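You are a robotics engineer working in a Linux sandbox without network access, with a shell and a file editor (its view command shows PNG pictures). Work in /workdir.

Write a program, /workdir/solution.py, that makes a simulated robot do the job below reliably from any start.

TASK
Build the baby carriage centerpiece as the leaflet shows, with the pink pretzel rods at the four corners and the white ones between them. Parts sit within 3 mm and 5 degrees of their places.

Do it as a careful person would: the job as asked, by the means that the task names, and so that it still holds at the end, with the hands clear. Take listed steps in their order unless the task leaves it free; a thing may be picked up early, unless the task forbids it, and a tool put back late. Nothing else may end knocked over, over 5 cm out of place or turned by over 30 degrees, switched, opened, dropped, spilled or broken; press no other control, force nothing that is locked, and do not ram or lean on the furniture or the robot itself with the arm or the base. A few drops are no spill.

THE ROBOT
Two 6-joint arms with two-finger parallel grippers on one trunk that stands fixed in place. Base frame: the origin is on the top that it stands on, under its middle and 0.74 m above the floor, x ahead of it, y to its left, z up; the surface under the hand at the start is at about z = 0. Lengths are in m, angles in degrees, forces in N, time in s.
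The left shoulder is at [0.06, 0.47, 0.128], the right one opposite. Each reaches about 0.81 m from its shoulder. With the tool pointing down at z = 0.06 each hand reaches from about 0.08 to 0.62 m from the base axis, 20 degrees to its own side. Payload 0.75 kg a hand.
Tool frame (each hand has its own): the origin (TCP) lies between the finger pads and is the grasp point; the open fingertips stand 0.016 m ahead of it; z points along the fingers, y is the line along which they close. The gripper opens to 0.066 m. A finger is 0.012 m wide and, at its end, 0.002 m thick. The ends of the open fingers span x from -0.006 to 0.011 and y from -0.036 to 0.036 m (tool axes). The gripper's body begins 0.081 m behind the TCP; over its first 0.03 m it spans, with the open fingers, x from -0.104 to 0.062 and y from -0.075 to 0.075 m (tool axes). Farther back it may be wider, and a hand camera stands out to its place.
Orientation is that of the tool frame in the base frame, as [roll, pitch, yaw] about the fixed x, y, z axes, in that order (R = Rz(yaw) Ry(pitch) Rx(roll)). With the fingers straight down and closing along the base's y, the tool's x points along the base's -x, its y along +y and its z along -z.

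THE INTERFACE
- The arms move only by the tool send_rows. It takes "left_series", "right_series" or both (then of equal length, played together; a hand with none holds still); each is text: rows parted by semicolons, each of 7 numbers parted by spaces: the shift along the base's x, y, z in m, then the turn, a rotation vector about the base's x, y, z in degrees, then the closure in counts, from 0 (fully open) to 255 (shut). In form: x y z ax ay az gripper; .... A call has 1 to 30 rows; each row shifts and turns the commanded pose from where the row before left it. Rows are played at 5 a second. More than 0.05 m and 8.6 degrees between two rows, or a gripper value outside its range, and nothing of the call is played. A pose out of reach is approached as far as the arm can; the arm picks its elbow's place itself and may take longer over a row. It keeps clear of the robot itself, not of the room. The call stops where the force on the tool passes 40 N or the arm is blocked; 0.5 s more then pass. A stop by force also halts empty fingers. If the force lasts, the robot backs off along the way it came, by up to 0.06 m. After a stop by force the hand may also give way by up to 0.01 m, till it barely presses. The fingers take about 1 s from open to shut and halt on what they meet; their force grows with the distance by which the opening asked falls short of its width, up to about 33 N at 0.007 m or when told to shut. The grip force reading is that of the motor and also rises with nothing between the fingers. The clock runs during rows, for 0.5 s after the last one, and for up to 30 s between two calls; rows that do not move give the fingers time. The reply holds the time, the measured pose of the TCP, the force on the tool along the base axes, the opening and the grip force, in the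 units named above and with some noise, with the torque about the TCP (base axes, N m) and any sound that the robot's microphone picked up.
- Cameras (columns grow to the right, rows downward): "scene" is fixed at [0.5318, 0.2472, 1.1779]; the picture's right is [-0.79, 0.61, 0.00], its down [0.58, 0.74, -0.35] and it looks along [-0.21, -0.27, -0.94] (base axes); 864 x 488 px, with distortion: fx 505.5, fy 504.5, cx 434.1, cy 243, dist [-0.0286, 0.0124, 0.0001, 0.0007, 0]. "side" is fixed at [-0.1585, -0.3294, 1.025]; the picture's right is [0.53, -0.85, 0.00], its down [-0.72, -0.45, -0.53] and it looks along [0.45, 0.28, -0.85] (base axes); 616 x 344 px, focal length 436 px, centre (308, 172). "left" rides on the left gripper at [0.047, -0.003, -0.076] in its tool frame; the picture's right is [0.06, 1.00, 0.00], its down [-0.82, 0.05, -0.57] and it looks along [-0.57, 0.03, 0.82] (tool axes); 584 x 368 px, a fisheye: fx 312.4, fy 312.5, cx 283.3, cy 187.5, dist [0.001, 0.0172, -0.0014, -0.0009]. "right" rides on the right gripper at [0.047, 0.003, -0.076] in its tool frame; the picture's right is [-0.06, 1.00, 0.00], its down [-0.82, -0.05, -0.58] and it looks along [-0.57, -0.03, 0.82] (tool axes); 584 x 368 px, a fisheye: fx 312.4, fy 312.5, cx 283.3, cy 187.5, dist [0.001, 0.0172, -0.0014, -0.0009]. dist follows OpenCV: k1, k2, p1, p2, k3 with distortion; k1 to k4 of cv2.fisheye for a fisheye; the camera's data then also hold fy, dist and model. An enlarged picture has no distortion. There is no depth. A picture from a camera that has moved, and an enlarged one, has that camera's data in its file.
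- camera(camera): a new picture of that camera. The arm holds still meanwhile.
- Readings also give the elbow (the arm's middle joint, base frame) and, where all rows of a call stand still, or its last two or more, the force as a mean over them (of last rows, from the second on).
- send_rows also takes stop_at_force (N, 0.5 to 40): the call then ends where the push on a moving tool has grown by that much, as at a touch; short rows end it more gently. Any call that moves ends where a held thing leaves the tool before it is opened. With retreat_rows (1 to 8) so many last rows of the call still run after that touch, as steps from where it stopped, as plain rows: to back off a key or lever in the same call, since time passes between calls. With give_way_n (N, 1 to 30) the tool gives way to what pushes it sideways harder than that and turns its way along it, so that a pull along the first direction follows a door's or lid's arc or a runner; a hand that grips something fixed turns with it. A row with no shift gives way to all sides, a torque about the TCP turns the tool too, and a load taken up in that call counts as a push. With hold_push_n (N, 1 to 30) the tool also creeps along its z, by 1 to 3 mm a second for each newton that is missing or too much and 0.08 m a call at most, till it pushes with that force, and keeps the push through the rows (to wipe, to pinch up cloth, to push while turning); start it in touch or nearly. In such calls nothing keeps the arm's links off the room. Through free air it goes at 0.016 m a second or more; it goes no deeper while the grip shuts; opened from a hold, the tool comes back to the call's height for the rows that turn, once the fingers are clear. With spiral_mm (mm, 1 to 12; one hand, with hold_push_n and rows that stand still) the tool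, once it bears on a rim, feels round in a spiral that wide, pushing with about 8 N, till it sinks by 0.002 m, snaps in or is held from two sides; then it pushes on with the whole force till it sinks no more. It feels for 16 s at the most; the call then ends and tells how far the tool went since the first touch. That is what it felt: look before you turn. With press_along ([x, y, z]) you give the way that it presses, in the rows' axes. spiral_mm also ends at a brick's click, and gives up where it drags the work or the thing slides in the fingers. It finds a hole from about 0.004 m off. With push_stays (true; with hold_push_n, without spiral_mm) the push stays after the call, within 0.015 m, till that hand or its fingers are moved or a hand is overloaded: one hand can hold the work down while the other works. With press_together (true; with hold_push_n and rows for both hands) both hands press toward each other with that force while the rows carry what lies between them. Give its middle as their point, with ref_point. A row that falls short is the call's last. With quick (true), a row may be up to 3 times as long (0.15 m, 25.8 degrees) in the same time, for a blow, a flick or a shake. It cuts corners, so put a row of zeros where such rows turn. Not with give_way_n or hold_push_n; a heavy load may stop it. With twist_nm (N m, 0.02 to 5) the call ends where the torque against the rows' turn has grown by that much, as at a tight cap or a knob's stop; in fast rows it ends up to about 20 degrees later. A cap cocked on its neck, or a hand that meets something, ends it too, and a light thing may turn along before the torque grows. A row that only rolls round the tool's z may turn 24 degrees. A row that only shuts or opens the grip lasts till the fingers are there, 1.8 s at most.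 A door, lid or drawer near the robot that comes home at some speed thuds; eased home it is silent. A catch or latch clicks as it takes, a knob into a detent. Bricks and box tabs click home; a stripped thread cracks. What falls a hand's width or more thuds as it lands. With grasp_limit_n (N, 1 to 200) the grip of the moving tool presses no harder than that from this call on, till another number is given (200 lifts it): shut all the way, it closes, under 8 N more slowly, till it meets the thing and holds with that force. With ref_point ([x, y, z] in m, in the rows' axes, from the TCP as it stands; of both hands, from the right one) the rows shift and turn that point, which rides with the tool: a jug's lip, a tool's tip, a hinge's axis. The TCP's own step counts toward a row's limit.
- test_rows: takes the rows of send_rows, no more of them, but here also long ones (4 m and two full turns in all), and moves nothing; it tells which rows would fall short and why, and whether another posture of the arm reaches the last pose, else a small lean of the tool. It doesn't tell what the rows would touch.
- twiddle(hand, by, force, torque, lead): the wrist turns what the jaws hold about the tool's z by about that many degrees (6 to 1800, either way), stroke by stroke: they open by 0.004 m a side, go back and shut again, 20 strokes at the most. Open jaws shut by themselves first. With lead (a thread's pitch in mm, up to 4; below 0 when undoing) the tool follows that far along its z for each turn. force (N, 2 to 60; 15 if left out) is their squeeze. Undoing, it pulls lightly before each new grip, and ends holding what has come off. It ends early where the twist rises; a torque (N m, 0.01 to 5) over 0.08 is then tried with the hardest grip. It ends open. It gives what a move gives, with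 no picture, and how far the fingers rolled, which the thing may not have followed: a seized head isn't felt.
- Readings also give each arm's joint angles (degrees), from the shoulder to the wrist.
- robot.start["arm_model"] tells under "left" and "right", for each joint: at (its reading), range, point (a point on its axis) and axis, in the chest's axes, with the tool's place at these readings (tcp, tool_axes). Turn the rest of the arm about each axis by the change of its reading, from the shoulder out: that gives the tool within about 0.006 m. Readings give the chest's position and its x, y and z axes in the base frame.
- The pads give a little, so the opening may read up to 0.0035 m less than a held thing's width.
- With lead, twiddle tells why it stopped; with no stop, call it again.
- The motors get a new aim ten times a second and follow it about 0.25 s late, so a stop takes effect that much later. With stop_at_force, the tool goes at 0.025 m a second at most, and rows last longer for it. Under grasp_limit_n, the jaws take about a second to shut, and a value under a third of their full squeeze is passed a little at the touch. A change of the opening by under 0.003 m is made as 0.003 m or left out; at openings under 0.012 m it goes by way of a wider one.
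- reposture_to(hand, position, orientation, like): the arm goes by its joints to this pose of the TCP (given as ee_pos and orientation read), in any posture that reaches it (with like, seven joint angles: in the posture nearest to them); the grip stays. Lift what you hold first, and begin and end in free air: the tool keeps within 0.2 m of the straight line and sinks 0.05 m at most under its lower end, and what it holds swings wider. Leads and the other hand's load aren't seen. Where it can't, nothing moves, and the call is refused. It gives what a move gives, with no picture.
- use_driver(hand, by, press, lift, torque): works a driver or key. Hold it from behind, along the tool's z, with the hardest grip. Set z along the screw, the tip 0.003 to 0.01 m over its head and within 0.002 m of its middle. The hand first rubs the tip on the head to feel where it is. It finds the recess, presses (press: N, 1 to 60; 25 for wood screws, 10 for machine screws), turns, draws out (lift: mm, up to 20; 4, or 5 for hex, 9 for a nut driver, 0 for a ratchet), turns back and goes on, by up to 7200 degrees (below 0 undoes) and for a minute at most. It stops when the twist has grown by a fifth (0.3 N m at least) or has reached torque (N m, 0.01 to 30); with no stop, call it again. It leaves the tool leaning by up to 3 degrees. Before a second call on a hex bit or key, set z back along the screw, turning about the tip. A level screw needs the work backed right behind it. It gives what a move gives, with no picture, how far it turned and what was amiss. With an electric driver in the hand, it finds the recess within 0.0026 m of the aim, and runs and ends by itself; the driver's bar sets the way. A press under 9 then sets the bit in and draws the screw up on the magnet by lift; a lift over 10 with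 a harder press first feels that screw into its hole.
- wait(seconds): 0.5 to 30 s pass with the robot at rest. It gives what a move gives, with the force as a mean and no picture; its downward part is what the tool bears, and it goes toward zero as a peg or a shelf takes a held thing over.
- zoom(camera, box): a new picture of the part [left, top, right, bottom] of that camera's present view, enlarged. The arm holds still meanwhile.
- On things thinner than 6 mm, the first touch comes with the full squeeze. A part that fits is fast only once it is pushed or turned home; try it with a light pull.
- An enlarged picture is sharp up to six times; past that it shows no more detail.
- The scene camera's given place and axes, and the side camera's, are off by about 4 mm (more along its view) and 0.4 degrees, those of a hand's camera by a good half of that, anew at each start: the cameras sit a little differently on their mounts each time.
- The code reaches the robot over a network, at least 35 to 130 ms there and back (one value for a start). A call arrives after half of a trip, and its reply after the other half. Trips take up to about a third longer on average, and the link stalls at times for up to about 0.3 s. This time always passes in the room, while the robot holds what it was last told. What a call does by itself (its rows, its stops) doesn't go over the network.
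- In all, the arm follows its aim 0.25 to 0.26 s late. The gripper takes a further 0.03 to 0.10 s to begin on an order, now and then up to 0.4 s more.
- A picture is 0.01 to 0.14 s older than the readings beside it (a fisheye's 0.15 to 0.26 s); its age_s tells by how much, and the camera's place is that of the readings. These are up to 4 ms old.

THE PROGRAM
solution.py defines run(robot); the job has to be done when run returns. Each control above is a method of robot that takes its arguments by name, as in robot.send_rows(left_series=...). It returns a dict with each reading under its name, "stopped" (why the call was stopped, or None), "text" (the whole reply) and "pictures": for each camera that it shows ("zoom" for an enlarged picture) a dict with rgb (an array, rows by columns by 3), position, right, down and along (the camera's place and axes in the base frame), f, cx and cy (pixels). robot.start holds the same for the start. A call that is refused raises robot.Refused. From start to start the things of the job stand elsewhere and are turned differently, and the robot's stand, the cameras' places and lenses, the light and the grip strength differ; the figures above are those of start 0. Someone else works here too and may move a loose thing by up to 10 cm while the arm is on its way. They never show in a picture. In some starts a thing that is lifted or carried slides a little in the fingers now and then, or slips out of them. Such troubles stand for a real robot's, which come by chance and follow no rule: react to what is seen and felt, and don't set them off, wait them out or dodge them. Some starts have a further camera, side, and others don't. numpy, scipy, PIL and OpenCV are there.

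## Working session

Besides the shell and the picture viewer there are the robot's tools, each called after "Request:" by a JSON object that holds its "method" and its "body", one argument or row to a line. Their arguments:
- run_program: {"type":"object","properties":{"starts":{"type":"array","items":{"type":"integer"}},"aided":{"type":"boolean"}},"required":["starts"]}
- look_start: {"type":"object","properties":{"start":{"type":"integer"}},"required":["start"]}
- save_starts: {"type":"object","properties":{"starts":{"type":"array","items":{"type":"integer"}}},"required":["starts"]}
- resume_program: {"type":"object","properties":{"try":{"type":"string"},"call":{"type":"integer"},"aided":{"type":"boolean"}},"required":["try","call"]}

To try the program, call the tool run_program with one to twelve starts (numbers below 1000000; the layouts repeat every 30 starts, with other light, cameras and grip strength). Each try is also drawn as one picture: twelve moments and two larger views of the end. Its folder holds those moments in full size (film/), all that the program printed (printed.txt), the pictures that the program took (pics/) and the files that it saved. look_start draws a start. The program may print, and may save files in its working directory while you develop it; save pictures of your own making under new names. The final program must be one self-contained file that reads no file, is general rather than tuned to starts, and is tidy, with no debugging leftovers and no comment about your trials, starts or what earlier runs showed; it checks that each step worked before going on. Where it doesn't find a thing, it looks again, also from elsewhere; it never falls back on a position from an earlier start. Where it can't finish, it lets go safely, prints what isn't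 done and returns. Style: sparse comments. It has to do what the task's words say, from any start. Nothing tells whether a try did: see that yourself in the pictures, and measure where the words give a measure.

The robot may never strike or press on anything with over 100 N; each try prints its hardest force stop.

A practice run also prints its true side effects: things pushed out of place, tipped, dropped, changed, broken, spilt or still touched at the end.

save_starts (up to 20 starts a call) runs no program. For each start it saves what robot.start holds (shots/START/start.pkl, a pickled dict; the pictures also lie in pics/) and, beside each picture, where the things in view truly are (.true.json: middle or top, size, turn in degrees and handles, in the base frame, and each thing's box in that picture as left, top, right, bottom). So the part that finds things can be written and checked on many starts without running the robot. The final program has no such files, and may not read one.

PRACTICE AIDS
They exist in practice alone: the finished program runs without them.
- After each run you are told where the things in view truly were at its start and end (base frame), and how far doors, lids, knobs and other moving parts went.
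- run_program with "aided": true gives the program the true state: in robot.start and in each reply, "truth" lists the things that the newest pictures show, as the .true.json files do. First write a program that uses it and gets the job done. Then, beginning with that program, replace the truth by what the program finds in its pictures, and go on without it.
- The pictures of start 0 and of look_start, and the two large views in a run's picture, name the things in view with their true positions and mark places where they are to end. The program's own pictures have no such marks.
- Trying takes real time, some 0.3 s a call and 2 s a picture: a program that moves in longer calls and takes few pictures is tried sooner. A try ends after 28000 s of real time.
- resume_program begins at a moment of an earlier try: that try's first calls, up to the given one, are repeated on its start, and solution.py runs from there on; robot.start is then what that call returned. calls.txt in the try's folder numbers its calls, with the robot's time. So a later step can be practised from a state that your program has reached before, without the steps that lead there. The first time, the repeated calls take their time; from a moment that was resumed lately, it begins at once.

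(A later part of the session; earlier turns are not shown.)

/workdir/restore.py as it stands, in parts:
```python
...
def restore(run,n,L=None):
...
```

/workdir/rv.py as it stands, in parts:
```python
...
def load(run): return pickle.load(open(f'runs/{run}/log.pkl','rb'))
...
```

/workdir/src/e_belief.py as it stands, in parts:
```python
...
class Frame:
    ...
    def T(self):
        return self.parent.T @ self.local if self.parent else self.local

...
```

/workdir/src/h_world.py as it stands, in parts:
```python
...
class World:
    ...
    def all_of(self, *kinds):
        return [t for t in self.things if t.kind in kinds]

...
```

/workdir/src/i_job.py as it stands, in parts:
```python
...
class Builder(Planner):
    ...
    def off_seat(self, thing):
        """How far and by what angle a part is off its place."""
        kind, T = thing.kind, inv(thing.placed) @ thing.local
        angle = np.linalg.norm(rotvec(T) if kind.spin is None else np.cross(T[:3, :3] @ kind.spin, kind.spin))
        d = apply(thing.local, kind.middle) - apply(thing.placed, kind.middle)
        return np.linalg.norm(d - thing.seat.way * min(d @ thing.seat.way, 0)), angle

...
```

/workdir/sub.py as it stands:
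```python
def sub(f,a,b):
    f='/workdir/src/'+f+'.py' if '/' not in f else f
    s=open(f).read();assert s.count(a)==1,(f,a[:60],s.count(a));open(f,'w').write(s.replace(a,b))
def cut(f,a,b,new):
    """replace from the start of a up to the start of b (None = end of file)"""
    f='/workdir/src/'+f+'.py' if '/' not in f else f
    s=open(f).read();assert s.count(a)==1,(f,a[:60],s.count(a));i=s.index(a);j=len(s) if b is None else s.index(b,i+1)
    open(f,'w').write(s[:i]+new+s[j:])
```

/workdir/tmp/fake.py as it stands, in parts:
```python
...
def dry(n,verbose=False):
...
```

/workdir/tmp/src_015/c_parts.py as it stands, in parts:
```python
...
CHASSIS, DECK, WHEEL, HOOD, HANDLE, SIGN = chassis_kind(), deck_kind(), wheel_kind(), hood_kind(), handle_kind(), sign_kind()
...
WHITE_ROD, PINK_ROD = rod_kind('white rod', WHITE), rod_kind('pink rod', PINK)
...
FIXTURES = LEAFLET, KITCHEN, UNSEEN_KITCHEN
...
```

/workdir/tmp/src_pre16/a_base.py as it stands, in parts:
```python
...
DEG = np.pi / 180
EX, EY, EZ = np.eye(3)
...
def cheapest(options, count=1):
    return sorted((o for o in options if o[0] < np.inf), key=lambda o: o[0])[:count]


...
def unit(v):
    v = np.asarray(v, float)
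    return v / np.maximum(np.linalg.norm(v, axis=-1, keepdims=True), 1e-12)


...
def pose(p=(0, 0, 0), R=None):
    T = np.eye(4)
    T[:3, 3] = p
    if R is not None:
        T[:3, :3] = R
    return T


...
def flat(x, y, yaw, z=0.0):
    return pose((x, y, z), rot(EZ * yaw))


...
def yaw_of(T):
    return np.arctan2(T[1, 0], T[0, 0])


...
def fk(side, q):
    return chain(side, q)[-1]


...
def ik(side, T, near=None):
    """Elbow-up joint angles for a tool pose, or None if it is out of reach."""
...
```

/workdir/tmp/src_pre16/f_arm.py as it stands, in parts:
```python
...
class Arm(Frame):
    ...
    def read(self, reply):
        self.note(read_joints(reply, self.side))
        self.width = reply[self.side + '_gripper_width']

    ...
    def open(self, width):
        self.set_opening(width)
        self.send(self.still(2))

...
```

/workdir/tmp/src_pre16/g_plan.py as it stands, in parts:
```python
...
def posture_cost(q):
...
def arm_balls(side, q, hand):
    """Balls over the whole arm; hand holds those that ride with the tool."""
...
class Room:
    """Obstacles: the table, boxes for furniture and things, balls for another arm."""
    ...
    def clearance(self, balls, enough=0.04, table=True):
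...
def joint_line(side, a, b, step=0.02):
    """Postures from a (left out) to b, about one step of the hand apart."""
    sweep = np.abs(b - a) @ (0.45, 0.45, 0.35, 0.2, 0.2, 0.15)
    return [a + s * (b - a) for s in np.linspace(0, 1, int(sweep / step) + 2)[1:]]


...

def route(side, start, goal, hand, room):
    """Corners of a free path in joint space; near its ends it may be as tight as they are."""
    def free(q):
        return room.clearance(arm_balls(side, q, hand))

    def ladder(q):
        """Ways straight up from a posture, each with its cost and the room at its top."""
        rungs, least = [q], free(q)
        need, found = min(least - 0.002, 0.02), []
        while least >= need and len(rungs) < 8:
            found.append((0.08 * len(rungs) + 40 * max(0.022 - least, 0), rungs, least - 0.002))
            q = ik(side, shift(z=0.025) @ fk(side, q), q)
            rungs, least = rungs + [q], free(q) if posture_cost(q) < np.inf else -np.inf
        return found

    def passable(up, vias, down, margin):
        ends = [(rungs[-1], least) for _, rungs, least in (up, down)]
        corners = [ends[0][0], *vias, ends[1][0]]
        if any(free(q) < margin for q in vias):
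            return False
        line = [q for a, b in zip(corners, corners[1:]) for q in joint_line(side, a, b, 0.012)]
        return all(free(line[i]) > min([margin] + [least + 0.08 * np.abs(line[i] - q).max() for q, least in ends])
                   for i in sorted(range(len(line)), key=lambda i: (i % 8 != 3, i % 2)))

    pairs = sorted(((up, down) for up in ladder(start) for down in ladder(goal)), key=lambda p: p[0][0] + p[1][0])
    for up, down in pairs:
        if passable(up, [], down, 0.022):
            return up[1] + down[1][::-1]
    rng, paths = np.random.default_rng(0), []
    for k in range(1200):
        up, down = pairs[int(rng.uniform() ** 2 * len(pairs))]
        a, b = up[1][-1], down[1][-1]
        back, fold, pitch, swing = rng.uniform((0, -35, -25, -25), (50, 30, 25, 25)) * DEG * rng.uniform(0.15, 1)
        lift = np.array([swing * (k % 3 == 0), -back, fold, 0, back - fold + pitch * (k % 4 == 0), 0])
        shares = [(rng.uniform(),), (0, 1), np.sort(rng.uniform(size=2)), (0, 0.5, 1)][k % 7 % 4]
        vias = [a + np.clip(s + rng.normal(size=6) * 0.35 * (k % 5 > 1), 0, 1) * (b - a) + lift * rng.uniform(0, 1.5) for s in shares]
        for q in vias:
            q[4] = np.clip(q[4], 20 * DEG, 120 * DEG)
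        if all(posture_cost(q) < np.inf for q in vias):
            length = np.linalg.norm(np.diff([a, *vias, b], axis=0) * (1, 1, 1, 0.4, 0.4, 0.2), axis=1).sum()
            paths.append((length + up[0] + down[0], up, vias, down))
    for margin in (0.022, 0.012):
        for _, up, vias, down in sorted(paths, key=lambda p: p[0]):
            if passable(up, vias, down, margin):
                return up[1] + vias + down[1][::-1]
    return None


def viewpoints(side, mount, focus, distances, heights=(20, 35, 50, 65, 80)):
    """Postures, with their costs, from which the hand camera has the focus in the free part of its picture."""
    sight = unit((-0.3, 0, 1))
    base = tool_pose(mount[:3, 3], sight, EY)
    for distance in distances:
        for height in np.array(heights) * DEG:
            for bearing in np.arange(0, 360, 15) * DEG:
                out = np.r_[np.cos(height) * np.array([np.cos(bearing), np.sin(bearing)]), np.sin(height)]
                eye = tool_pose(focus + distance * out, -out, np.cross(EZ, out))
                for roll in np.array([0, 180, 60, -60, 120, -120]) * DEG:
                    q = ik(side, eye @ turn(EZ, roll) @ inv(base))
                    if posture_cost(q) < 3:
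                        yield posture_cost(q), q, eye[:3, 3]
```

```bash
cd /workdir && cat src/c_parts.py
```

```text
# ---------------------------------------------------------------- the parts

def mm(*values):
    return np.array(values, float) * MM


SIDES = (1, -1)
QUADRANTS = [(a, b) for a in SIDES for b in SIDES]
UPRIGHT = turn(EX, np.pi / 2)
PAD, EYE = mm(3, 0, 8), mm(47, 0, -76)
OPEN = 0.0659


class Kind:
    """A kind of thing: its looks, collision boxes (mm), grasps, symmetries, poses at rest and the grip that it bears (N).

    Spare grasps are for when it lies or stands in an awkward way.
    """

    def __init__(self, name, shape, boxes, grasps=(), turns=(), rests=(np.eye(4),), spin=None, tips=((0, 0, 0),),
                 squeeze=200, spare=(), grid=0.02):
        self.name, self.shape, self.grasps, self.rests, self.spin = name, shape, list(grasps), rests, spin
        self.tips, self.squeeze, self.spare = mm(*tips), squeeze, list(spare)
        self.turns = [np.eye(4), *turns]
        self.boxes = np.sort(np.array(boxes, float).reshape(-1, 3, 2), 2) * MM
        grids = [np.meshgrid(*[np.linspace(a, b, int((b - a) / grid) + 2) for a, b in box]) for box in self.boxes]
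        self.points = np.concatenate([np.stack(g, -1).reshape(-1, 3) for g in grids])
        self.middle = (self.points.min(0) + self.points.max(0)) / 2
        self.from_above = sorted((g for g in self.grasps + self.spare if (rests[0] @ g.T)[2, 2] < -0.5
                                  and abs((rests[0] @ g.T)[2, 1]) < 0.1), key=lambda g: g.cost)[:24]


class Grasp:
    """A tool pose in a part's frame, the width that the fingers meet and how much it is disliked."""

    def __init__(self, T, width, cost, play=0.015):
        self.T, self.width, self.cost = T, width, cost
        self.opening = min(width + play, OPEN)


def pinches(point, closing, along, width, tilts, cost=0.0, best=0, depth=8, play=15):
    """Grasps that close along one axis, the tool leaning about it; the tips go depth mm beyond the point."""
    return [Grasp(tool_pose(mm(*point), rot(np.multiply(closing, t * DEG)) @ along, np.multiply(closing, s))
                  @ pose(-mm(3.5, 0, 16 - depth)), width * MM, cost + ((abs(t) - best) / 45) ** 2, play * MM)
            for t in tilts for s in SIDES]


def leanings(*angles):
    return sorted({s * a for a in angles for s in SIDES})


def around(axis, step):
    return [turn(axis, a * DEG) for a in range(step, 360, step)]


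def peg(shape, foot, tip, r, chamfer):
    foot, tip = mm(*foot), mm(*tip)
    neck = tip - unit(tip - foot) * chamfer * MM
    shape.tube(foot, neck, r * MM, DOWEL).tube(neck, tip, r * MM, DOWEL, rings=(0, 1), r_end=(r - chamfer) * MM)


def slotted_block(shape, x, low, top):
    shape.box(mm(x - 11, x + 11), mm(-9, 9), mm(low, top), DOWEL)
    shape.box(mm(x - 4.5, x + 4.5), mm(-2.5, 2.5), mm(top - 0.1, top + 0.02), DARK)


def chassis_kind():
    s = Shape().box(mm(-95, 95), mm(-48, 48), mm(37, 45), WOOD).box(mm(-82, 82), mm(-40, 40), mm(0, 37), WOOD)
    boxes, grasps = [(-95, 95, -48, 48, 37, 45), (-82, 82, -40, 40, 0, 37)], []
    post = mm((77, 30), (83.5, 30), (83.5, 35), (88.5, 35), (88.5, 30), (95, 30), (95, 48), (77, 48), (77, 41.5),
              (82, 41.5), (82, 36.5), (77, 36.5))
    for a, b in QUADRANTS:
        for x0, x1, y0, y1 in mm((77, 95, 41.5, 48), (82, 95, 36.5, 41.5), (77, 95, 35, 36.5), (77, 83.5, 30, 35),
                                 (88.5, 95, 30, 35)):
            s.box((a * x0, a * x1), (b * y0, b * y1), mm(45, 100), WOOD, weight=0)
        for u, v in zip(post * (a, b), np.roll(post * (a, b), -1, 0)):
            s.lines += [(np.r_[u, 0.1], np.r_[v, 0.1], 1), (np.r_[u, 0.045], np.r_[u, 0.1], 1)]
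        peg(s, (a * 89, b * 42, 100), (a * 89, b * 42, 112), 3.5, 1.3)
        s.tube(mm(a * 56, b * 40, 30), mm(a * 56, b * 50, 30), 0.009, DOWEL)
        peg(s, (a * 56, b * 50, 30), (a * 56, b * 72, 30), 4, 1.1)
        boxes += [(a * 77, a * 95, b * 30, b * 48, 45, 100), (a * 85.5, a * 92.5, b * 38.5, b * 45.5, 100, 112),
                  (a * 52, a * 60, b * 40, b * 72, 26, 34)]
        for closing in (EX, EY):
            grasps += pinches((a * 86, b * 39, 91), closing, -EZ, 18, leanings(0, 20, 40), depth=14)
    return Kind('chassis', s, boxes, grasps, around(EZ, 180))


ROD_HOLES = [(x, y) for x in (-18, 20, 58) for y in (-34, 0, 34) if (x, y) != (20, 0)]


def deck_kind():
    s = Shape().box(mm(-100, 100), mm(-52, 52), mm(0, 26), WHITE)
    for a, b in QUADRANTS:
        s.hole(mm(a * 89, b * 42, 26), EZ, 0.004)
    for b in SIDES:
        s.hole(mm(89, b * 20, 26), EZ, 0.00375)
    for x, y in ROD_HOLES:
        s.hole(mm(x, y, 26), EZ, 0.0065)
    for x in (-80, -52):
        peg(s, (x, 0, 26), (x, 0, 37.5), 4, 1.2)
    slotted_block(s, 20, 26, 52)
    grasps = (pinches((20, 0, 43), EX, -EZ, 22, leanings(0, 15, 30, 45), depth=12)
              + pinches((20, 0, 43), EY, -EZ, 18, leanings(0, 15, 30, 45), cost=0.6, depth=12))
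    return Kind('deck', s, [(-100, 100, -52, 52, 0, 26), (9, 31, -9, 9, 26, 52), (-84, -48, -4, 4, 26, 38)], grasps,
                tips=[(a * 89, b * 42, 0) for a, b in QUADRANTS])


def panel_kind(name, half):
    s = Shape().box(mm(-half, half), mm(-2.1, 2.1), mm(0, 54), PINK)
    grasps = pinches((0, 0, 46), EY, -EZ, 4, leanings(0, 15, 30, 45), depth=16)
    return Kind(name, s, [(-half, half, -2, 2, 0, 54)], grasps, around(EZ, 180),
                [shift(z=0.002) @ UPRIGHT], tips=[(a * half, 0, 0) for a in SIDES])


def wheel_kind():
    s = Shape().tube(mm(0, -5, 0), mm(0, 5, 0), 0.0275, TEAL, rings=(0.5, 0.5))
    for b in SIDES:
        s.tube(mm(0, b * 5, 0), mm(0, b * 5.96, 0), 0.0275, TEAL, rings=(0, 1), r_end=0.02655)
        s.tube(mm(0, b * 5, 0), mm(0, b * 5.98, 0), 0.0215, COATING, rings=(0, 1))
        s.tube(mm(0, b * 5, 0), mm(0, b * 6, 0), 0.0099, DOWEL, rings=(0, 1))
        s.hole(mm(0, b * 6, 0), EY, 0.0055, 0.7)
    spins = [np.eye(4)] + around(EY, 30)
    grasps = [g for S in spins for g in pinches((0, 0, 0), S[:3, 0], -S[:3, 2], 55, leanings(35, 45, 55), best=42, depth=7)]
    spare = [g for S in spins for g in pinches((0, 0, 0), S[:3, 0], -S[:3, 2], 55, leanings(58, 75), cost=1, best=58, depth=2)]
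    return Kind('wheel', s, [(-27.5, 27.5, -6, 6, -15, 15), (-15, 15, -6, 6, -27.5, 27.5), (-23, 23, -6, 6, -23, 23)],
                grasps, spins[1:] + [turn(EZ, np.pi) @ S for S in spins], [shift(z=0.006) @ UPRIGHT], EY, spare=spare)


def hood_kind():
    s = Shape()

    def arc(r, a):
        return np.c_[0.03 - r * np.sin(a), r * np.cos(a)]

    for y in (mm(-28.7, -24.9), mm(24.9, 28.7)):
        s.prism(np.r_[mm((30, 0)), arc(0.0599, np.linspace(0, np.pi / 2, 9))], *y, PINK, UPRIGHT, creases=False)
        s.lines += [(mm(30, v, 0), mm(30, v, 60), 1) for v in y / MM]
    a = np.linspace(0, 82, 6) * DEG
    for i in range(5):
        s.prism(np.r_[arc(0.06, a[i:i + 2]), arc(0.056, a[i:i + 2][::-1])], -0.0249, 0.0249, PINK if i % 2 else WHITE, UPRIGHT)
    s.box(mm(-30, 30), mm(-24.9, 24.9), mm(0, 8.1), PINK).hole(mm(16, 0, 8.1), EZ, 0.005)
    grasps = pinches((7, 0, 26), EY, -EZ, 58, leanings(0, 15, 30, 45))
    spare = [g for point, depth in (((7, 0, 26), 8), ((14, 0, 44), 6), ((-12, 0, 16), 6))
             for g in pinches(point, EY, -EZ, 58, leanings(0, 15, 30, 45, 60, 75, 90), cost=1, depth=depth)]
    return Kind('hood', s, [(-30, 30, -29, 29, 0, 35), (-18, 30, -29, 29, 35, 60)], grasps, tips=[(-12, 0, 0), (16, 0, 0)],
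                rests=[np.eye(4), shift(z=0.03) @ turn(EY, np.pi / 2)], spare=spare)


def handle_kind():
    grip = np.array([22.3, 0, 70.5])
    s = Shape().tube(mm(*grip) - mm(0, 26.7, 0), mm(*grip) + mm(0, 26.7, 0), 0.008, TEAL)
    for y in (-20, 20):
        s.tube(mm(0, y, 0), mm(0, y, 1.2), 0.00225, DOWEL, rings=(1, 0), r_end=0.00345)
        s.tube(mm(0, y, 1.2), mm(0, y, 42.2), 0.00345, DOWEL, rings=(0, 0))
        s.tube(mm(0, y, 42.2), mm(grip[0], y, grip[2]), 0.00345, DOWEL, rings=(0, 0))
    grasps = pinches(grip, EY, -EZ, 54, leanings(0, 15, 28, 40, 52, 68) + [-85, -100], depth=4)
    for R in (rot(EY * -a * DEG) for a in (45, 68, 93, 115)):
        grasps += pinches(grip, R[:, 0], -R[:, 2], 16, leanings(0, 20, 40), cost=3, depth=3)
    for y in (-20, 20):
        grasps += pinches((0, y, 36), EY, -EZ, 7, (-40, -54, -68, -85, -100), cost=2, depth=5)
    spare, knee = [], np.array([0, 0, 42.2])
    for point, axis in (((0, 0, 22), EZ), ((0, 0, 35), EZ), (0.65 * knee + 0.35 * grip, unit(grip - knee))):
        for y, roll in ((y, roll) for y in (-20, 20) for roll in leanings(0, 12, 24, 36, 48)):
            closing = rot(axis * roll * DEG) @ EY
            spare += pinches(np.add(point, (0, y, 0)), closing, np.cross(closing, axis), 7, leanings(0, 12, 24, 36, 48, 60),
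                             cost=3 + (roll / 45) ** 2, depth=4, play=10)
    boxes = [(-4, 4, b * 16, b * 24, 0, 46) for b in SIDES] + [(0, 20, b * 16, b * 24, 44, 64) for b in SIDES]
    # It lies on its grip and its feet, or the feet are propped up on something.
    rests = [shift(z=0.008 - apply(R, mm(*grip))[2]) @ R for R in (turn(EY, a * DEG) for a in (68.5, 92))]
    return Kind('handle', s, boxes + [(15, 30, -27, 27, 63, 78)], grasps, rests=rests, tips=[(0, -20, 0), (0, 20, 0)], spare=spare)


def rod_kind(name, paint):
    r, low, top = 0.0074, 0.0483, 0.1232
    s = Shape().tube(mm(0, 0, 0), (0, 0, low), 0.0056, CRUST, rings=(1, 0)).tube((0, 0, low), (0, 0, top), r, COATING, rings=(0, 0))
    for z, a, coat, ring in ((low, np.linspace(0, -0.71, 3), COATING, 3), (top, np.linspace(0, 1.45, 5), paint, 1)):
        for u, v in zip(a, a[1:]):
            s.tube((0, 0, z + r * np.sin(u)), (0, 0, z + r * np.sin(v)), r * np.cos(u), coat, rings=(0, ring), r_end=r * np.cos(v))
    closings = [(np.cos(a), np.sin(a), 0) for a in np.arange(0, 180, 15) * DEG]
    grasps = [g for c in closings for g in pinches((0, 0, 118), c, -EZ, 15, leanings(0, 15, 30, 45), best=8, depth=10)]
    spare = [g for c in closings for g in pinches((0, 0, 116), c, -EZ, 15, leanings(52, 64, 77, 90), 2, best=50, depth=3, play=9)]
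    for g in grasps:
        end_on = unit(apply(g.T, EYE))[2] > np.cos(10 * DEG)
        g.cost = 3 * g.cost + 1.5 * end_on
    return Kind(name, s, [(-7.2, 7.2, -7.2, 7.2, 0, 131)], grasps, around(EZ, 15), [shift(z=r) @ turn(EY, np.pi / 2)], EZ,
                squeeze=5, spare=spare)


def sign_kind():
    s = Shape().box(mm(-4, 4), mm(-2, 2), mm(0, 125), WOOD)
    t = np.linspace(0, np.pi, 21)
    half = np.c_[16 * np.sin(t) ** 3, 13 * np.cos(t) - 5 * np.cos(2 * t) - 2 * np.cos(3 * t) - np.cos(4 * t)]
    half = half * 0.0018125 + (0, 0.1484)
    for a in SIDES:
        rim = half * (a, 1)
        for piece in (rim[2:15], np.r_[rim[[2, 14, 16]], [(0, rim[16, 1]), (0, rim[2, 1])]], rim[[16, 18, 2]]):
            piece = piece[ConvexHull(piece).vertices]
            s.prism(piece, -0.0035, 0.0035, PINK, UPRIGHT, weight=0)
        s.lines += [((u[0], y, u[1]), (v[0], y, v[1]), 1) for u, v in zip(rim[2:18], rim[3:]) for y in (-0.0035, 0.0035)]
    grasps = pinches((0, 0, 149), EY, -EZ, 7, leanings(0, 15, 30, 45, 60, 75), best=20, depth=16)
    return Kind('sign', s, [(-4, 4, -2, 2, 0, 125), (-29, 29, -3.5, 3.5, 125, 170)], grasps, around(EZ, 180),
                [shift(z=0.002) @ turn(EX, 89.3 * DEG)], squeeze=10,
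                spare=pinches((0, 0, 156), EX, -EZ, 58, leanings(62, 75, 90), best=50, depth=0))


def rod_rack_kind():
    s = Shape().box(mm(-56, 116), mm(-122.5, 29.5), mm(0, 26), BOARD)
    slotted_block(s, 0, 26, 52)
    for y in (22, -18):
        s.hole(mm(70.5, y, 26), EZ, 0.00375)
    return Kind('rod rack', s, [(-56, 116, -122.5, 29.5, 0, 26), (-11, 11, -9, 9, 26, 52)])


def leaflet_kind():
    s = Shape().prism(mm((0, 0), (148, 0), (148, 257)), -0.21, 0.21, WHITE, UPRIGHT)
    return Kind('leaflet', s, [(x, 152, -212, 212, 0, (x + 20) * 1.74) for x in range(-2, 130, 16)])


def kitchen_kind(counter, wall):
    """The counter to the right and the wall to the left, given where each may begin (mm)."""
    s = Shape().box(mm(330, 900), mm(-1100, -573), mm(146, 182), COATING, weight=0)
    s.box(mm(-100, 750), mm(-598, 598), mm(-30, 0), BOARD, weight=0)
    s.lines += [(mm(x, y, z), mm(720, y, z), 1) for x, y, z in ((-50, -598, 0), (-50, 598, 0), (330, -573, 182), (330, -573, 146))]
    return Kind('kitchen', s, [(210, 1200, -900, counter, 0, 190), (190, 1200, -900, counter - 35, 0, 225), (-600, 1200, wall, 900, 0, 1500)],
                grid=1)


CHASSIS, DECK, WHEEL, HOOD, HANDLE, SIGN = chassis_kind(), deck_kind(), wheel_kind(), hood_kind(), handle_kind(), sign_kind()
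LONG_PANEL, END_PANEL = panel_kind('long panel', 81.5), panel_kind('end panel', 34.5)
WHITE_ROD, PINK_ROD = rod_kind('white rod', WHITE), rod_kind('pink rod', PINK)
ROD_RACK, LEAFLET = rod_rack_kind(), leaflet_kind()
KITCHEN, UNSEEN_KITCHEN = kitchen_kind(-570, 592), kitchen_kind(-515, 572)
FIXTURES = LEAFLET, KITCHEN, UNSEEN_KITCHEN
PANEL_RACK = Kind('panel rack', Shape().box(mm(-100, 100), mm(-193, 50.5), mm(0, 19.5), BOARD), [(-100, 100, -193, 51, 0, 20)])

STOCK = {
    PANEL_RACK: [(LONG_PANEL, pose(mm(0, y, 8))) for y in (-26, 26)] + [(END_PANEL, pose(mm(x, -78, 8))) for x in (-50, 50)]
    + [(WHEEL, pose(mm(x, y, 35.3))) for y in (-173, -128) for x in (-45, 45)],
    ROD_RACK: [(SIGN, pose(mm(0, 0, 28)))] + [(WHITE_ROD, pose(mm(x, y, 8))) for y in (-54.5, -98.5) for x in (-30, 10, 50, 90)],
}


class Seat:
    """A part's place on the chassis or the deck: how far it slides in, from how far out it has to come (mm), and which way."""

    def __init__(self, base, T, stroke, headroom=0, way=EZ):
        self.base, self.T, self.stroke, self.headroom, self.way = base, T, stroke * MM, headroom * MM, way


def rod_seats(corner):
    return [Seat(DECK, pose(mm(x, y, 6)), 20, 60) for x, y in ROD_HOLES if (x != 20 and y != 0) == corner]


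# The leaflet's steps, grouped by what the arms can do without moving the carriage.
STAGES = [
    [(LONG_PANEL, [Seat(CHASSIS, pose(mm(0, b * 39, 45)), 55) for b in SIDES]),
     (END_PANEL, [Seat(CHASSIS, flat(a * 0.086, 0, np.pi / 2, 0.045), 55) for a in SIDES])],
    [(DECK, [Seat(CHASSIS, pose(mm(0, 0, 100)), 12)])],
    [(WHEEL, [Seat(CHASSIS, pose(mm(a * 56, b * 56, 30)), 22, way=b * EY) for a, b in QUADRANTS])],
    [(HOOD, [Seat(DECK, pose(mm(-68, 0, 26)), 11.5)]),
     (HANDLE, [Seat(DECK, pose(mm(89, 0, 5)), 21)]),
     (WHITE_ROD, rod_seats(False)),
     (PINK_ROD, rod_seats(True)),
     (SIGN, [Seat(DECK, pose(mm(20, 0, 26)), 26, 105)])],
]


# ---------------------------------------------------------------- the robot's body

def finger_ring(b, width, z, pad=0.0):
    s = (0.0155 - z) / 0.041
    x0, x1, y0, y1 = mm(-1.1, 8.9, -0.1, 1.3) + s * mm(-14.8, 7.9, 4.1, 18.9) + pad * np.array([-1, 1, -0.3, 1])
    return np.array([(x, b * (width / 2 + y), z + pad) for x, y in ((x0, y0), (x1, y0), (x1, y1), (x0, y1))])


def finger_outline(width):
    s = Shape()
    for b in SIDES:
        tip, root = finger_ring(b, width, 0.0155), finger_ring(b, width, -0.0255)
        s.frustum(tip, root, FINGER, 0)
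        s.lines += [(tip[0], tip[1], 1), (tip[1], tip[2], 1), (tip[0], root[0], 1), (tip[2], root[2], 1)]
    return s


def hand_mask(width):
    """The gripper as something that hides the view."""
    s = Shape()
    for b in SIDES:
        middle = finger_ring(b, width, -0.0255, 0.0008)
        y0, y1 = b * (width / 2 + 0.007), b * (width / 2 + 0.034)
        s.frustum(finger_ring(b, width, 0.0155, 0.0008), middle, ROBOT, 0)
        s.frustum(middle, np.array([(-0.03, y0, -0.062), (0.031, y0, -0.062), (0.031, y1, -0.062), (-0.03, y1, -0.062)]), ROBOT, 0)
        s.box(mm(-24, 24), (y0, y1), mm(-85, -62), ROBOT, weight=0)
    s.box(mm(-42, 27), mm(-77, 77), mm(-132, -80), ROBOT, weight=0)
    s.box(mm(-106, -40), mm(-23, 23), mm(-150, -78), ROBOT, weight=0)
    s.box(mm(25, 64), mm(-14, 14), mm(-125, -84), ROBOT, weight=0)
    return s.tube(mm(0, 0, -225), mm(0, 0, -130), 0.042, ROBOT, weight=0)


BODY = mm(*[(x, y, -104, 27) for x in (-17, 4) for y in (-54, -27, 0, 27, 54)], (50, 0, -80, 17), (42, 0, -104, 22),
          (-55, 0, -122, 28), (-78, 0, -103, 31), (-72, 0, -130, 28), (0, 0, -145, 42), (0, 0, -175, 42), (0, 0, -205, 45))


def hand_balls(width):
    """Balls (x, y, z, radius) that cover the fingers, and after them the gripper's body."""
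    balls = []
    for z, x0, x1, y, r in mm((14, 0, 8, 1.2, 1.5), (9, -1.5, 8, 2.6, 2.3), (2, -3, 8.5, 4.6, 3.6), (-7, -4.5, 8.5, 7, 5.3),
                              (-18, -6.5, 8.5, 10, 7.5), (-32, -10, 11, 14, 10), (-48, -15, 17, 18, 13), (-65, -15, 17, 20, 14)):
        balls += [(x, b * (width / 2 + y), z, r) for x in np.linspace(x0, x1, 3) for b in SIDES]
    return np.r_[balls, BODY]
```

```bash
cd /workdir && cat > tmp/e1.py <<'E'
from sub import *
cut('g_plan','def route(','def viewpoints(','''def route(side, start, goal, hand, room):
    """Corners of a free path in joint space; near its ends it may be as tight as they are."""
    def free(q):
        return room.clearance(arm_balls(side, q, hand))

    def ladders(end, ways):
        """Straight ways out from a posture, each with its cost and the room at its top."""
        found = []
        for way in ways:
            rungs, least = [end], free(end)
            need = min(least - 0.002, 0.02)
            while least >= need and len(rungs) < 8:
                if len(rungs) > 1 or not found:
                    found.append((0.08 * len(rungs) + 40 * max(0.022 - least, 0) + 0.2 * (1 - way[2]), rungs, least - 0.002))
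                q = ik(side, pose(0.025 * way) @ fk(side, rungs[-1]), rungs[-1])
                if posture_cost(q) == np.inf or free((q + rungs[-1]) / 2) < need:
                    break
                rungs, least = rungs + [q], free(q)
        return cheapest(found, 14)

    def passable(up, vias, down, margin):
        ends = [(rungs[-1], least) for _, rungs, least in (up, down)]
        corners = [ends[0][0], *vias, ends[1][0]]
        if any(free(q) < margin for q in vias):
            return False
        line = [q for a, b in zip(corners, corners[1:]) for q in joint_line(side, a, b, 0.012)]
        return all(free(line[i]) > min([margin] + [least + 0.08 * np.abs(line[i] - q).max() for q, least in ends])
                   for i in sorted(range(len(line)), key=lambda i: (i % 8 != 3, i % 2)))

    def detours(pairs):
        rng = np.random.default_rng(0)
        for k in range(1200):
            _, up, _, down = pairs[int(rng.uniform() ** 2 * len(pairs))]
            a, b = up[1][-1], down[1][-1]
            back, fold, pitch, swing = rng.uniform((0, -35, -25, -25), (50, 30, 25, 25)) * DEG * rng.uniform(0.15, 1)
            lift = np.array([swing * (k % 3 == 0), -back, fold, 0, back - fold + pitch * (k % 4 == 0), 0])
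            shares = [(rng.uniform(),), (0, 1), np.sort(rng.uniform(size=2)), (0, 0.5, 1)][k % 7 % 4]
            vias = [a + np.clip(s + rng.normal(size=6) * 0.35 * (k % 5 > 1), 0, 1) * (b - a) + lift * rng.uniform(0, 1.5) for s in shares]
            for q in vias:
                q[4] = np.clip(q[4], 20 * DEG, 120 * DEG)
            if all(posture_cost(q) < np.inf for q in vias):
                length = np.linalg.norm(np.diff([a, *vias, b], axis=0) * (1, 1, 1, 0.4, 0.4, 0.2), axis=1).sum()
                yield length + up[0] + down[0], up, vias, down

    slants = [unit((np.cos(a), np.sin(a), rise)) for a in np.arange(0, 360, 30) * DEG for rise in (0.2, 1.2)]
    for ways, margin in (([EZ], 0.022), ([EZ, *slants], 0.022), ([EZ], 0.012), ([EZ, *slants], 0.012)):
        ups, downs = ladders(start, ways), ladders(goal, ways)
        pairs = cheapest([(up[0] + down[0], up, [], down) for up in ups for down in downs], None)
        for paths in (pairs, detours(pairs)):
            for _, up, vias, down in cheapest(paths, None):
                if passable(up, vias, down, margin):
                    return up[1] + vias + down[1][::-1]
    return None


''')
E
./py tmp/e1.py; grep -n "def cheapest" -A4 src/a_base.py; cat > tmp/t41.py <<'E'
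from dev import *
import time
side,a,b,hand,rd,things=pickle.load(open('tmp/route_3.pkl','rb'))
room=Room([]);room.__dict__=rd
t=time.time();r=route(side,a,b,hand,room);print(time.time()-t)
for q in r: print((q/DEG).round(),fk(side,q)[:3,3].round(3),round(room.clearance(arm_balls(side,q,hand)),4))
E
./py tmp/t41.py
```

```text
26:def cheapest(options, count=1):
27-    return sorted((o for o in options if o[0] < np.inf), key=lambda o: o[0])[:count]
28-
29-
30-# ---------------------------------------------------------------- poses
9.201068878173828
[ 30. -38. 135.  -8.  70.  32.] [ 0.25 -0.39  0.17] 0.022
[ 30. -40. 135.  -8.  71.  32.] [ 0.25 -0.39  0.18] 0.0278
[ 76.   5.  46.   7. 101. -27.] [ 0.13 -0.07  0.44] 0.04
[ 76.  24.  46.   7.  97. -27.] [0.15 0.03 0.29] 0.02
[ 75.  20.  57.   7.  90. -29.] [0.16 0.01 0.27] 0.0104
```

```bash
cd /workdir && (./py tmp/fake.py 18 3 0 1 4 7 9 10 11 12 14 15 16 17 19 > tmp/f2.txt 2>&1 &); cat restore.py
```

```text
"""restore(run,n): a Builder whose things are as believed at call n of a logged run"""
from state import *
def restore(run,n,L=None):
    L=L or load(run);f=[e[2] for e in L if e[0]=='fit' and e[1]<=n][-1]
    last=[e[2] for e in L if e[0]=='locate' and e[1]<=n]
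    w=Builder(Fake(0));w.things=[]
    for nm,T in f['things']:
        if nm=='kitchen': w.kitchen=w.add(KITCHEN,None,ortho(T),spread(0,4,0,0,0,0));continue
        t=w.add(KINDS[nm],None,ortho(T),spread(.3,.3,.3,.2,.2,.2))
        t.rest=min(t.kind.rests,key=lambda R:np.linalg.norm(R[2,:3]-t.T[2,:3]))
    for stage in STAGES:
        for kind,seats in stage:
            for s in seats:
                base=w.all_of(s.base)[0]
                for t in w.all_of(kind):
                    if not t.parent and np.linalg.norm(apply(t.T,kind.middle)-apply(base.T@s.T,kind.middle))<.012:
                        loc=inv(base.T)@t.T;t.reset(base,loc,spread(.3,.3,.3,.2,.2,.2));t.seat,t.home=s,True
                        t.placed=min((s.T@S for S in kind.turns+[turn(EZ,np.pi)]*(kind is DECK)),key=lambda P:gap(P,loc)[1])
    for rack,parts in STOCK.items():
        r=w.all_of(rack)[0]
        for t in w.things:
            if not t.parent and t is not r and any(np.linalg.norm((r.T@T)[:3,3]-t.T[:3,3])<.008 for _,T in parts): t.reset(r,inv(r.T)@t.T,spread(.3,.3,.3,.2,.2,.2))
    for a in w.arms.values(): a.q=PARKED.copy()
    w.chance,w.unchecked,w.shoves=np.random.default_rng(0),[],0
    return w
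def plot(w,extra=(),path='tmp/a.png',s=900):
    im=np.full((int(.8*s),int(1.3*s),3),255,np.uint8);P=lambda p:(int((.65-p[1])*s),int((.7-p[0])*s))
    for k,T,col in [(t.kind,t.T,(0,0,0)) for t in w.things]+[(k,T,(0,0,255)) for k,T in extra]:
        for b in k.boxes:
            c=apply(T,np.array([(x,y,z) for x in b[0] for y in b[1] for z in b[2]]));h=cv2.convexHull(np.array([P(p) for p in c]))
            cv2.polylines(im,[h],True,col,1)
    for sh in SHOULDER.values(): cv2.circle(im,P(sh),8,(255,0,0),2)
    return im
```

```bash
cd /workdir && cat > tmp/t42.py <<'E'
import sys; sys.path.insert(0,'tmp')
from restore import *
import fake
def cont(w,name):
    fake.world=lambda n:w
    fake.dry(name)
c=sys.argv[1]
if c=='13': w=restore('015_start13',481)
if c=='32': w=restore('015_start32',2000)
if c=='18':
    L=load('015_start18');w=restore('015_start18',537,L)
    lo=[e[2] for e in L if e[0]=='locate' and e[2]['kind']=='hood'][-1] if 0 else None
    print([ (e[1],list(e[2].keys())) for e in L if e[0]=='locate'][-2:])
if c=='35':
    w=restore('015_start35',1577)
    for t in w.all_of(WHITE_ROD):
        if t.seat and w.off_seat(t)[1]>4*DEG: t.home=False;t.setbacks=1;print('leaning',t.seat.T[:3,3])
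print([(t.kind.name,t.T[:3,3].round(2).tolist()) for t in w.things if not t.home and t.kind not in FIXTURES])
if c!='18': cont(w,int(c))
E
./py tmp/t42.py 13; ./py tmp/t42.py 18
```

```text
[('chassis', [0.24, 0.0, -0.0]), ('panel rack', [0.39, 0.23, -0.0]), ('rod rack', [0.34, -0.33, -0.0]), ('sign', [0.34, -0.33, 0.03]), ('white rod', [0.29, -0.29, 0.01]), ('pink rod', [0.28, -0.33, 0.01]), ('white rod', [0.28, -0.37, 0.01]), ('white rod', [0.28, -0.41, 0.01]), ('pink rod', [0.24, -0.29, 0.01]), ('white rod', [0.24, -0.33, 0.01]), ('pink rod', [0.24, -0.37, 0.01]), ('pink rod', [0.23, -0.41, 0.01]), ('handle', [0.2, -0.4, 0.03])]
13 26s [detour hand inf 3.2] hr1.2 wr0.1 wr0.1 wr0.7 wr0.7 pr0.1 pr0.1 pr1.6 pr2.2 sr0.3 parked
[(537, ['cam', 'camT', 'kind', 'idx', 'prior', 'T', 'support', 'count', 'blur', 'info', 'pull', 'things', 'arms']), (537, ['cam', 'camT', 'kind', 'idx', 'prior', 'T', 'support', 'count', 'blur', 'info', 'pull', 'things', 'arms'])]
[('chassis', [0.27, -0.06, 0.0]), ('panel rack', [0.37, 0.29, 0.0]), ('rod rack', [0.31, -0.32, -0.0]), ('sign', [0.31, -0.32, 0.03]), ('white rod', [0.26, -0.29, 0.01]), ('pink rod', [0.26, -0.33, 0.01]), ('white rod', [0.25, -0.37, 0.01]), ('white rod', [0.25, -0.41, 0.01]), ('pink rod', [0.22, -0.29, 0.01]), ('white rod', [0.21, -0.33, 0.01]), ('pink rod', [0.21, -0.37, 0.01]), ('pink rod', [0.21, -0.41, 0.01]), ('hood', [0.2, -0.19, -0.0]), ('handle', [0.22, -0.51, 0.0])]
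```

```bash
cd /workdir; cat tmp/f2.txt; ps aux | grep fake | head -3; cat > tmp/t43.py <<'E'
from state import *
L=load('015_start18')
for e in L:
    if e[0]=='locate' and e[1]>500: print(e[1],e[2]['kind'],round(e[2]['support'],2),e[2]['T'][:3,3].round(3),e[2]['T'][:3,2].round(2))
E
./py tmp/t43.py; tail -30 runs/015_start18/trace.txt | cut -c1-200
```

```text
agent      853  0.0  0.0   4320  2632 ?        S    13:46   0:00 grep fake
537 hood 0.85 [ 0.26 -0.18  0.01] [0.   0.01 1.  ]
537 hood 0.2 [ 0.25 -0.19 -0.  ] [ 0. -0.  1.]
537 hood 0.24 [ 0.26 -0.2   0.  ] [ 0. -0.  1.]
537 hood 0.54 [ 0.26 -0.17  0.  ] [ 0.01 -0.    1.  ]
497 779s peck 7 -1.55
501 783s watch [0.69 0.67] [0.78 0.76] [24.89  1.05] 0.19 [ 0.08 -0.21  0.4 ]
504 785s watch [0.62 0.68] [0.8  0.81] [16.31  1.84] 0.27 [-0.41  0.21  0.04]
504 785s peck 8 -5.69
506 788s watch [0.73] [0.82] [0.41 1.15] 0.45 [0.2  0.16 0.77]
509 793s inspect wheel True [ 0.1   0.17 -0.27  1.03 -0.05  0.25] 0.34 1.06 doubt 0.45
510 793s rethink chassis 1 0.17 0.78 [ 6.33 -8.31  0.24  0.01  0.03  1.13]
510 793s JUMPED
514 793s plan hood right 3.0 [-68.   0.  26.] tilt 30.0
520 811s close in hood 0.81 [ -0.63   1.46 -45.     0.38  -0.31  -0.16]
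522 813s close in hood 0.88 [ -1.     0.32 -22.69   0.19  -0.06  -0.02]
528 822s gripped hood 57.7 [ 0.14 -0.2  -0.44  0.09  0.16 -0.03]
529 STOPPED stopped in row 3 (right hand): the held thing left the tool; the commanded pose is now the
530 825s TROUBLE the hood slipped out of the fingers
537 848s refind scene hood 0.81
537 848s moved by [ 14.9   56.81  -7.9    0.1   -0.   -91.01]
537 848s TROUBLE there is no way to fit the hood
537 848s TROUBLE there is no way to fit the hood
537 848s TROUBLE there is no way to fit the hood
537 848s TROUBLE there is no way to fit the hood
537 848s TROUBLE there is no way to fit the hood
537 848s TROUBLE there is no way to fit the hood
537 848s TROUBLE there is no way to fit the hood
537 848s TROUBLE there is no way to fit the hood
537 848s TROUBLE there is no way to fit the hood
537 848s TROUBLE there is no way to fit the hood
537 848s TROUBLE there is no way to fit the hood
537 848s TROUBLE there is no way to fit the hood
537 848s TROUBLE there is no way to fit the hood
537 848s TROUBLE there is no way to fit the hood
```

```bash
cd /workdir && python3 - <<'E'
s=open('tmp/t42.py').read()
s=s.replace("""    lo=[e[2] for e in L if e[0]=='locate' and e[2]['kind']=='hood'][-1] if 0 else None
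    print([ (e[1],list(e[2].keys())) for e in L if e[0]=='locate'][-2:])
""","""    T=max([e[2] for e in L if e[0]=='locate' and e[1]==537],key=lambda f:f['support'])['T']
    w.all_of(HOOD)[0].local=flat(T[0,3],T[1,3],yaw_of(T));w.all_of(HOOD)[0].setbacks=1
""").replace("if c!='18': cont","cont")
open('tmp/t42.py','w').write(s)
E
for c in 18 32 35; do ./py tmp/t42.py $c; done; cat tmp/f2.txt
```

```text
[('chassis', [0.27, -0.06, 0.0]), ('panel rack', [0.37, 0.29, 0.0]), ('rod rack', [0.31, -0.32, -0.0]), ('sign', [0.31, -0.32, 0.03]), ('white rod', [0.26, -0.29, 0.01]), ('pink rod', [0.26, -0.33, 0.01]), ('white rod', [0.25, -0.37, 0.01]), ('white rod', [0.25, -0.41, 0.01]), ('pink rod', [0.22, -0.29, 0.01]), ('white rod', [0.21, -0.33, 0.01]), ('pink rod', [0.21, -0.37, 0.01]), ('pink rod', [0.21, -0.41, 0.01]), ('hood', [0.26, -0.18, 0.0]), ('handle', [0.22, -0.51, 0.0])]
18 24s <r deck 0.24,-0.00,-135> hr0.8 hr3.6 wr0.1 wr0.1 wr0.7 wr0.7 pr0.1 pr0.1 pr2.2 pr2.3 sr0.3 parked
[('chassis', [0.26, -0.04, -0.0]), ('panel rack', [0.37, 0.26, -0.0]), ('rod rack', [0.34, -0.38, -0.0]), ('sign', [0.34, -0.38, 0.03]), ('pink rod', [0.43, -0.06, 0.01])]
32 123s <r hood 0.18,-0.03,-135> pr2.3 sr0.2 parked
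leaning [ 0.02 -0.03  0.01]
[('chassis', [0.27, 0.0, 0.0]), ('panel rack', [0.42, 0.31, 0.0]), ('rod rack', [0.35, -0.28, -0.0]), ('white rod', [0.31, -0.0, 0.11])]
35 1s parked
18 234s <l chas 0.24,-0.00,45> ll0.0 ll0.3 el0.0 el0.1 dr0.0 <l deck 0.32,-0.00,63> wl0.6 wl0.9 <r deck 0.26,-0.03,-135> wl1.2 wl1.6 <l deck 0.20,-0.00,-135> hr0.1 hr3.1 wr0.1 wr0.4 wr0.7 wr0.8 pr0.1 pr0.7 pr1.9 <r hood 0.22,-0.03,27> pr0.1 sr0.3 parked
```

```bash
cd /workdir && pkill -f fake.py; (./py tmp/fake.py 3 0 1 4 7 9 10 > tmp/f2.txt 2>&1 &); timeout 570 ./py tmp/fake.py 11 12 14 15 16 17 19 > tmp/f3.txt 2>&1; cat tmp/f2.txt tmp/f3.txt
```

```text
3 130s <l chas 0.24,-0.00,-135> ll0.0 ll0.3 el0.0 el0.1 dr0.0 <l deck 0.32,-0.00,-117> wl0.8 wl0.9 <r deck 0.30,-0.03,63> wl0.8 wl1.0 <l deck 0.20,-0.00,45> hr0.0 hr1.4 wr0.1 wr0.4 wr0.7 wr0.8 pr0.1 pr0.7 pr2.7 <r hood 0.18,-0.03,-135> pr0.1 sr0.2 parked
0 119s <l chas 0.24,-0.00,-135> ll0.0 ll0.3 el0.0 el0.1 dr0.0 <r deck 0.30,-0.03,-117> wl0.6 wl1.0 <r deck 0.30,-0.03,63> wl0.6 wl1.0 <l deck 0.20,-0.00,45> hr0.0 hr1.4 wr0.1 wr0.4 wr0.7 wr0.8 pr0.1 pr0.7 pr1.5 <r hood 0.18,-0.03,-135> pr0.1 sr0.2 parked
1 159s <l chas 0.24,-0.00,-135> ll0.0 ll0.3 el0.0 el0.1 dr0.0 <l deck 0.30,0.03,-117> wl0.7 wl0.7 <l deck 0.26,0.03,45> wl0.7 wl2.1 <l deck 0.20,-0.00,45> hr0.0 hr1.4 wr0.1 wr0.4 wr0.7 wr0.8 pr0.1 pr0.6 pr1.6 <r hood 0.22,-0.03,-153> pr0.1 sr0.3 parked
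4 49s <l chas 0.24,-0.00,-135> ll0.0 ll0.3 el0.0 el0.1 dr0.1 <l deck 0.31,0.02,-117> wl0.6 wl0.7 <l deck 0.26,0.03,45> wl0.7 wl2.1 <l deck 0.24,-0.00,-135> hr0.3 hr1.2 wr0.1 wr0.1 wr0.7 wr0.7 pr0.2 pr0.3 pr1.5 pr1.8 sr0.3 parked
11 42s ll0.0 ll0.1 el0.0 el0.1 dr0.1 <l deck 0.30,0.03,-117> wl0.7 wl0.7 <l deck 0.28,-0.00,45> wl0.7 wl2.2 <l deck 0.24,-0.00,-135> hr0.3 hr1.2 wr0.1 wr0.1 wr0.7 wr0.7 pr0.1 pr0.3 pr1.6 pr2.1 sr0.3 parked
12 55s ll0.1 ll1.0 el0.0 el1.8 dr0.0 wl0.6 wl1.0 <r deck 0.30,-0.03,-117> wl0.7 wl1.0 <l deck 0.18,-0.03,-153> hr0.0 [detour hand inf 2.3] hr1.1 wr0.1 wr0.1 wr0.5 wr0.6 pr0.1 pr0.4 pr0.6 pr1.4 sr0.4 parked
14 72s <l chas 0.24,-0.00,45> ll0.0 ll0.3 el0.0 el0.1 dr0.0 <l deck 0.32,-0.00,63> wl0.6 wl0.8 <l deck 0.26,0.03,-135> wl0.7 wl2.1 <r deck 0.28,-0.00,81> hr0.4 <r deck 0.30,-0.03,27> hr4.4 wr0.1 wr0.1 wr0.7 wr0.7 pr0.2 pr0.3 pr1.1 pr2.6 sr0.3 parked
15 154s <l chas 0.24,-0.00,-135> ll0.0 ll0.3 el0.0 el0.1 dr0.0 <l deck 0.30,0.03,-117> wl0.7 wl0.7 <l deck 0.26,0.03,45> wl0.7 wl2.1 <l deck 0.20,-0.00,45> hr0.0 hr1.4 wr0.1 wr0.4 wr0.7 wr0.8 pr0.1 pr0.6 pr1.5 <r hood 0.22,-0.03,-153> pr0.1 sr0.3 parked
16 168s <l chas 0.24,-0.00,45> ll0.0 ll0.3 el0.0 el0.1 dr0.0 <l deck 0.32,-0.00,63> wl0.6 wl0.8 <l deck 0.26,0.03,-135> wl0.7 wl2.1 <l deck 0.20,-0.00,-135> hr0.0 hr3.8 wr0.1 wr0.4 wr0.7 wr0.8 pr0.2 pr0.6 pr1.5 <r hood 0.22,-0.03,27> pr0.1 sr0.3 parked
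17 58s <l chas 0.25,-0.00,45> ll0.0 ll0.4 el0.0 el0.1 dr0.0 <l deck 0.32,0.02,63> wl0.7 wl0.7 <l deck 0.27,0.03,-117> wl0.7 wl1.1 <l deck 0.25,-0.00,45> hr0.5 <r deck 0.27,-0.03,-135> hr1.6 wr0.1 wr0.5 wr0.7 wr0.8 pr0.1 pr0.6 pr1.3 pr3.3 sr0.3 parked
```

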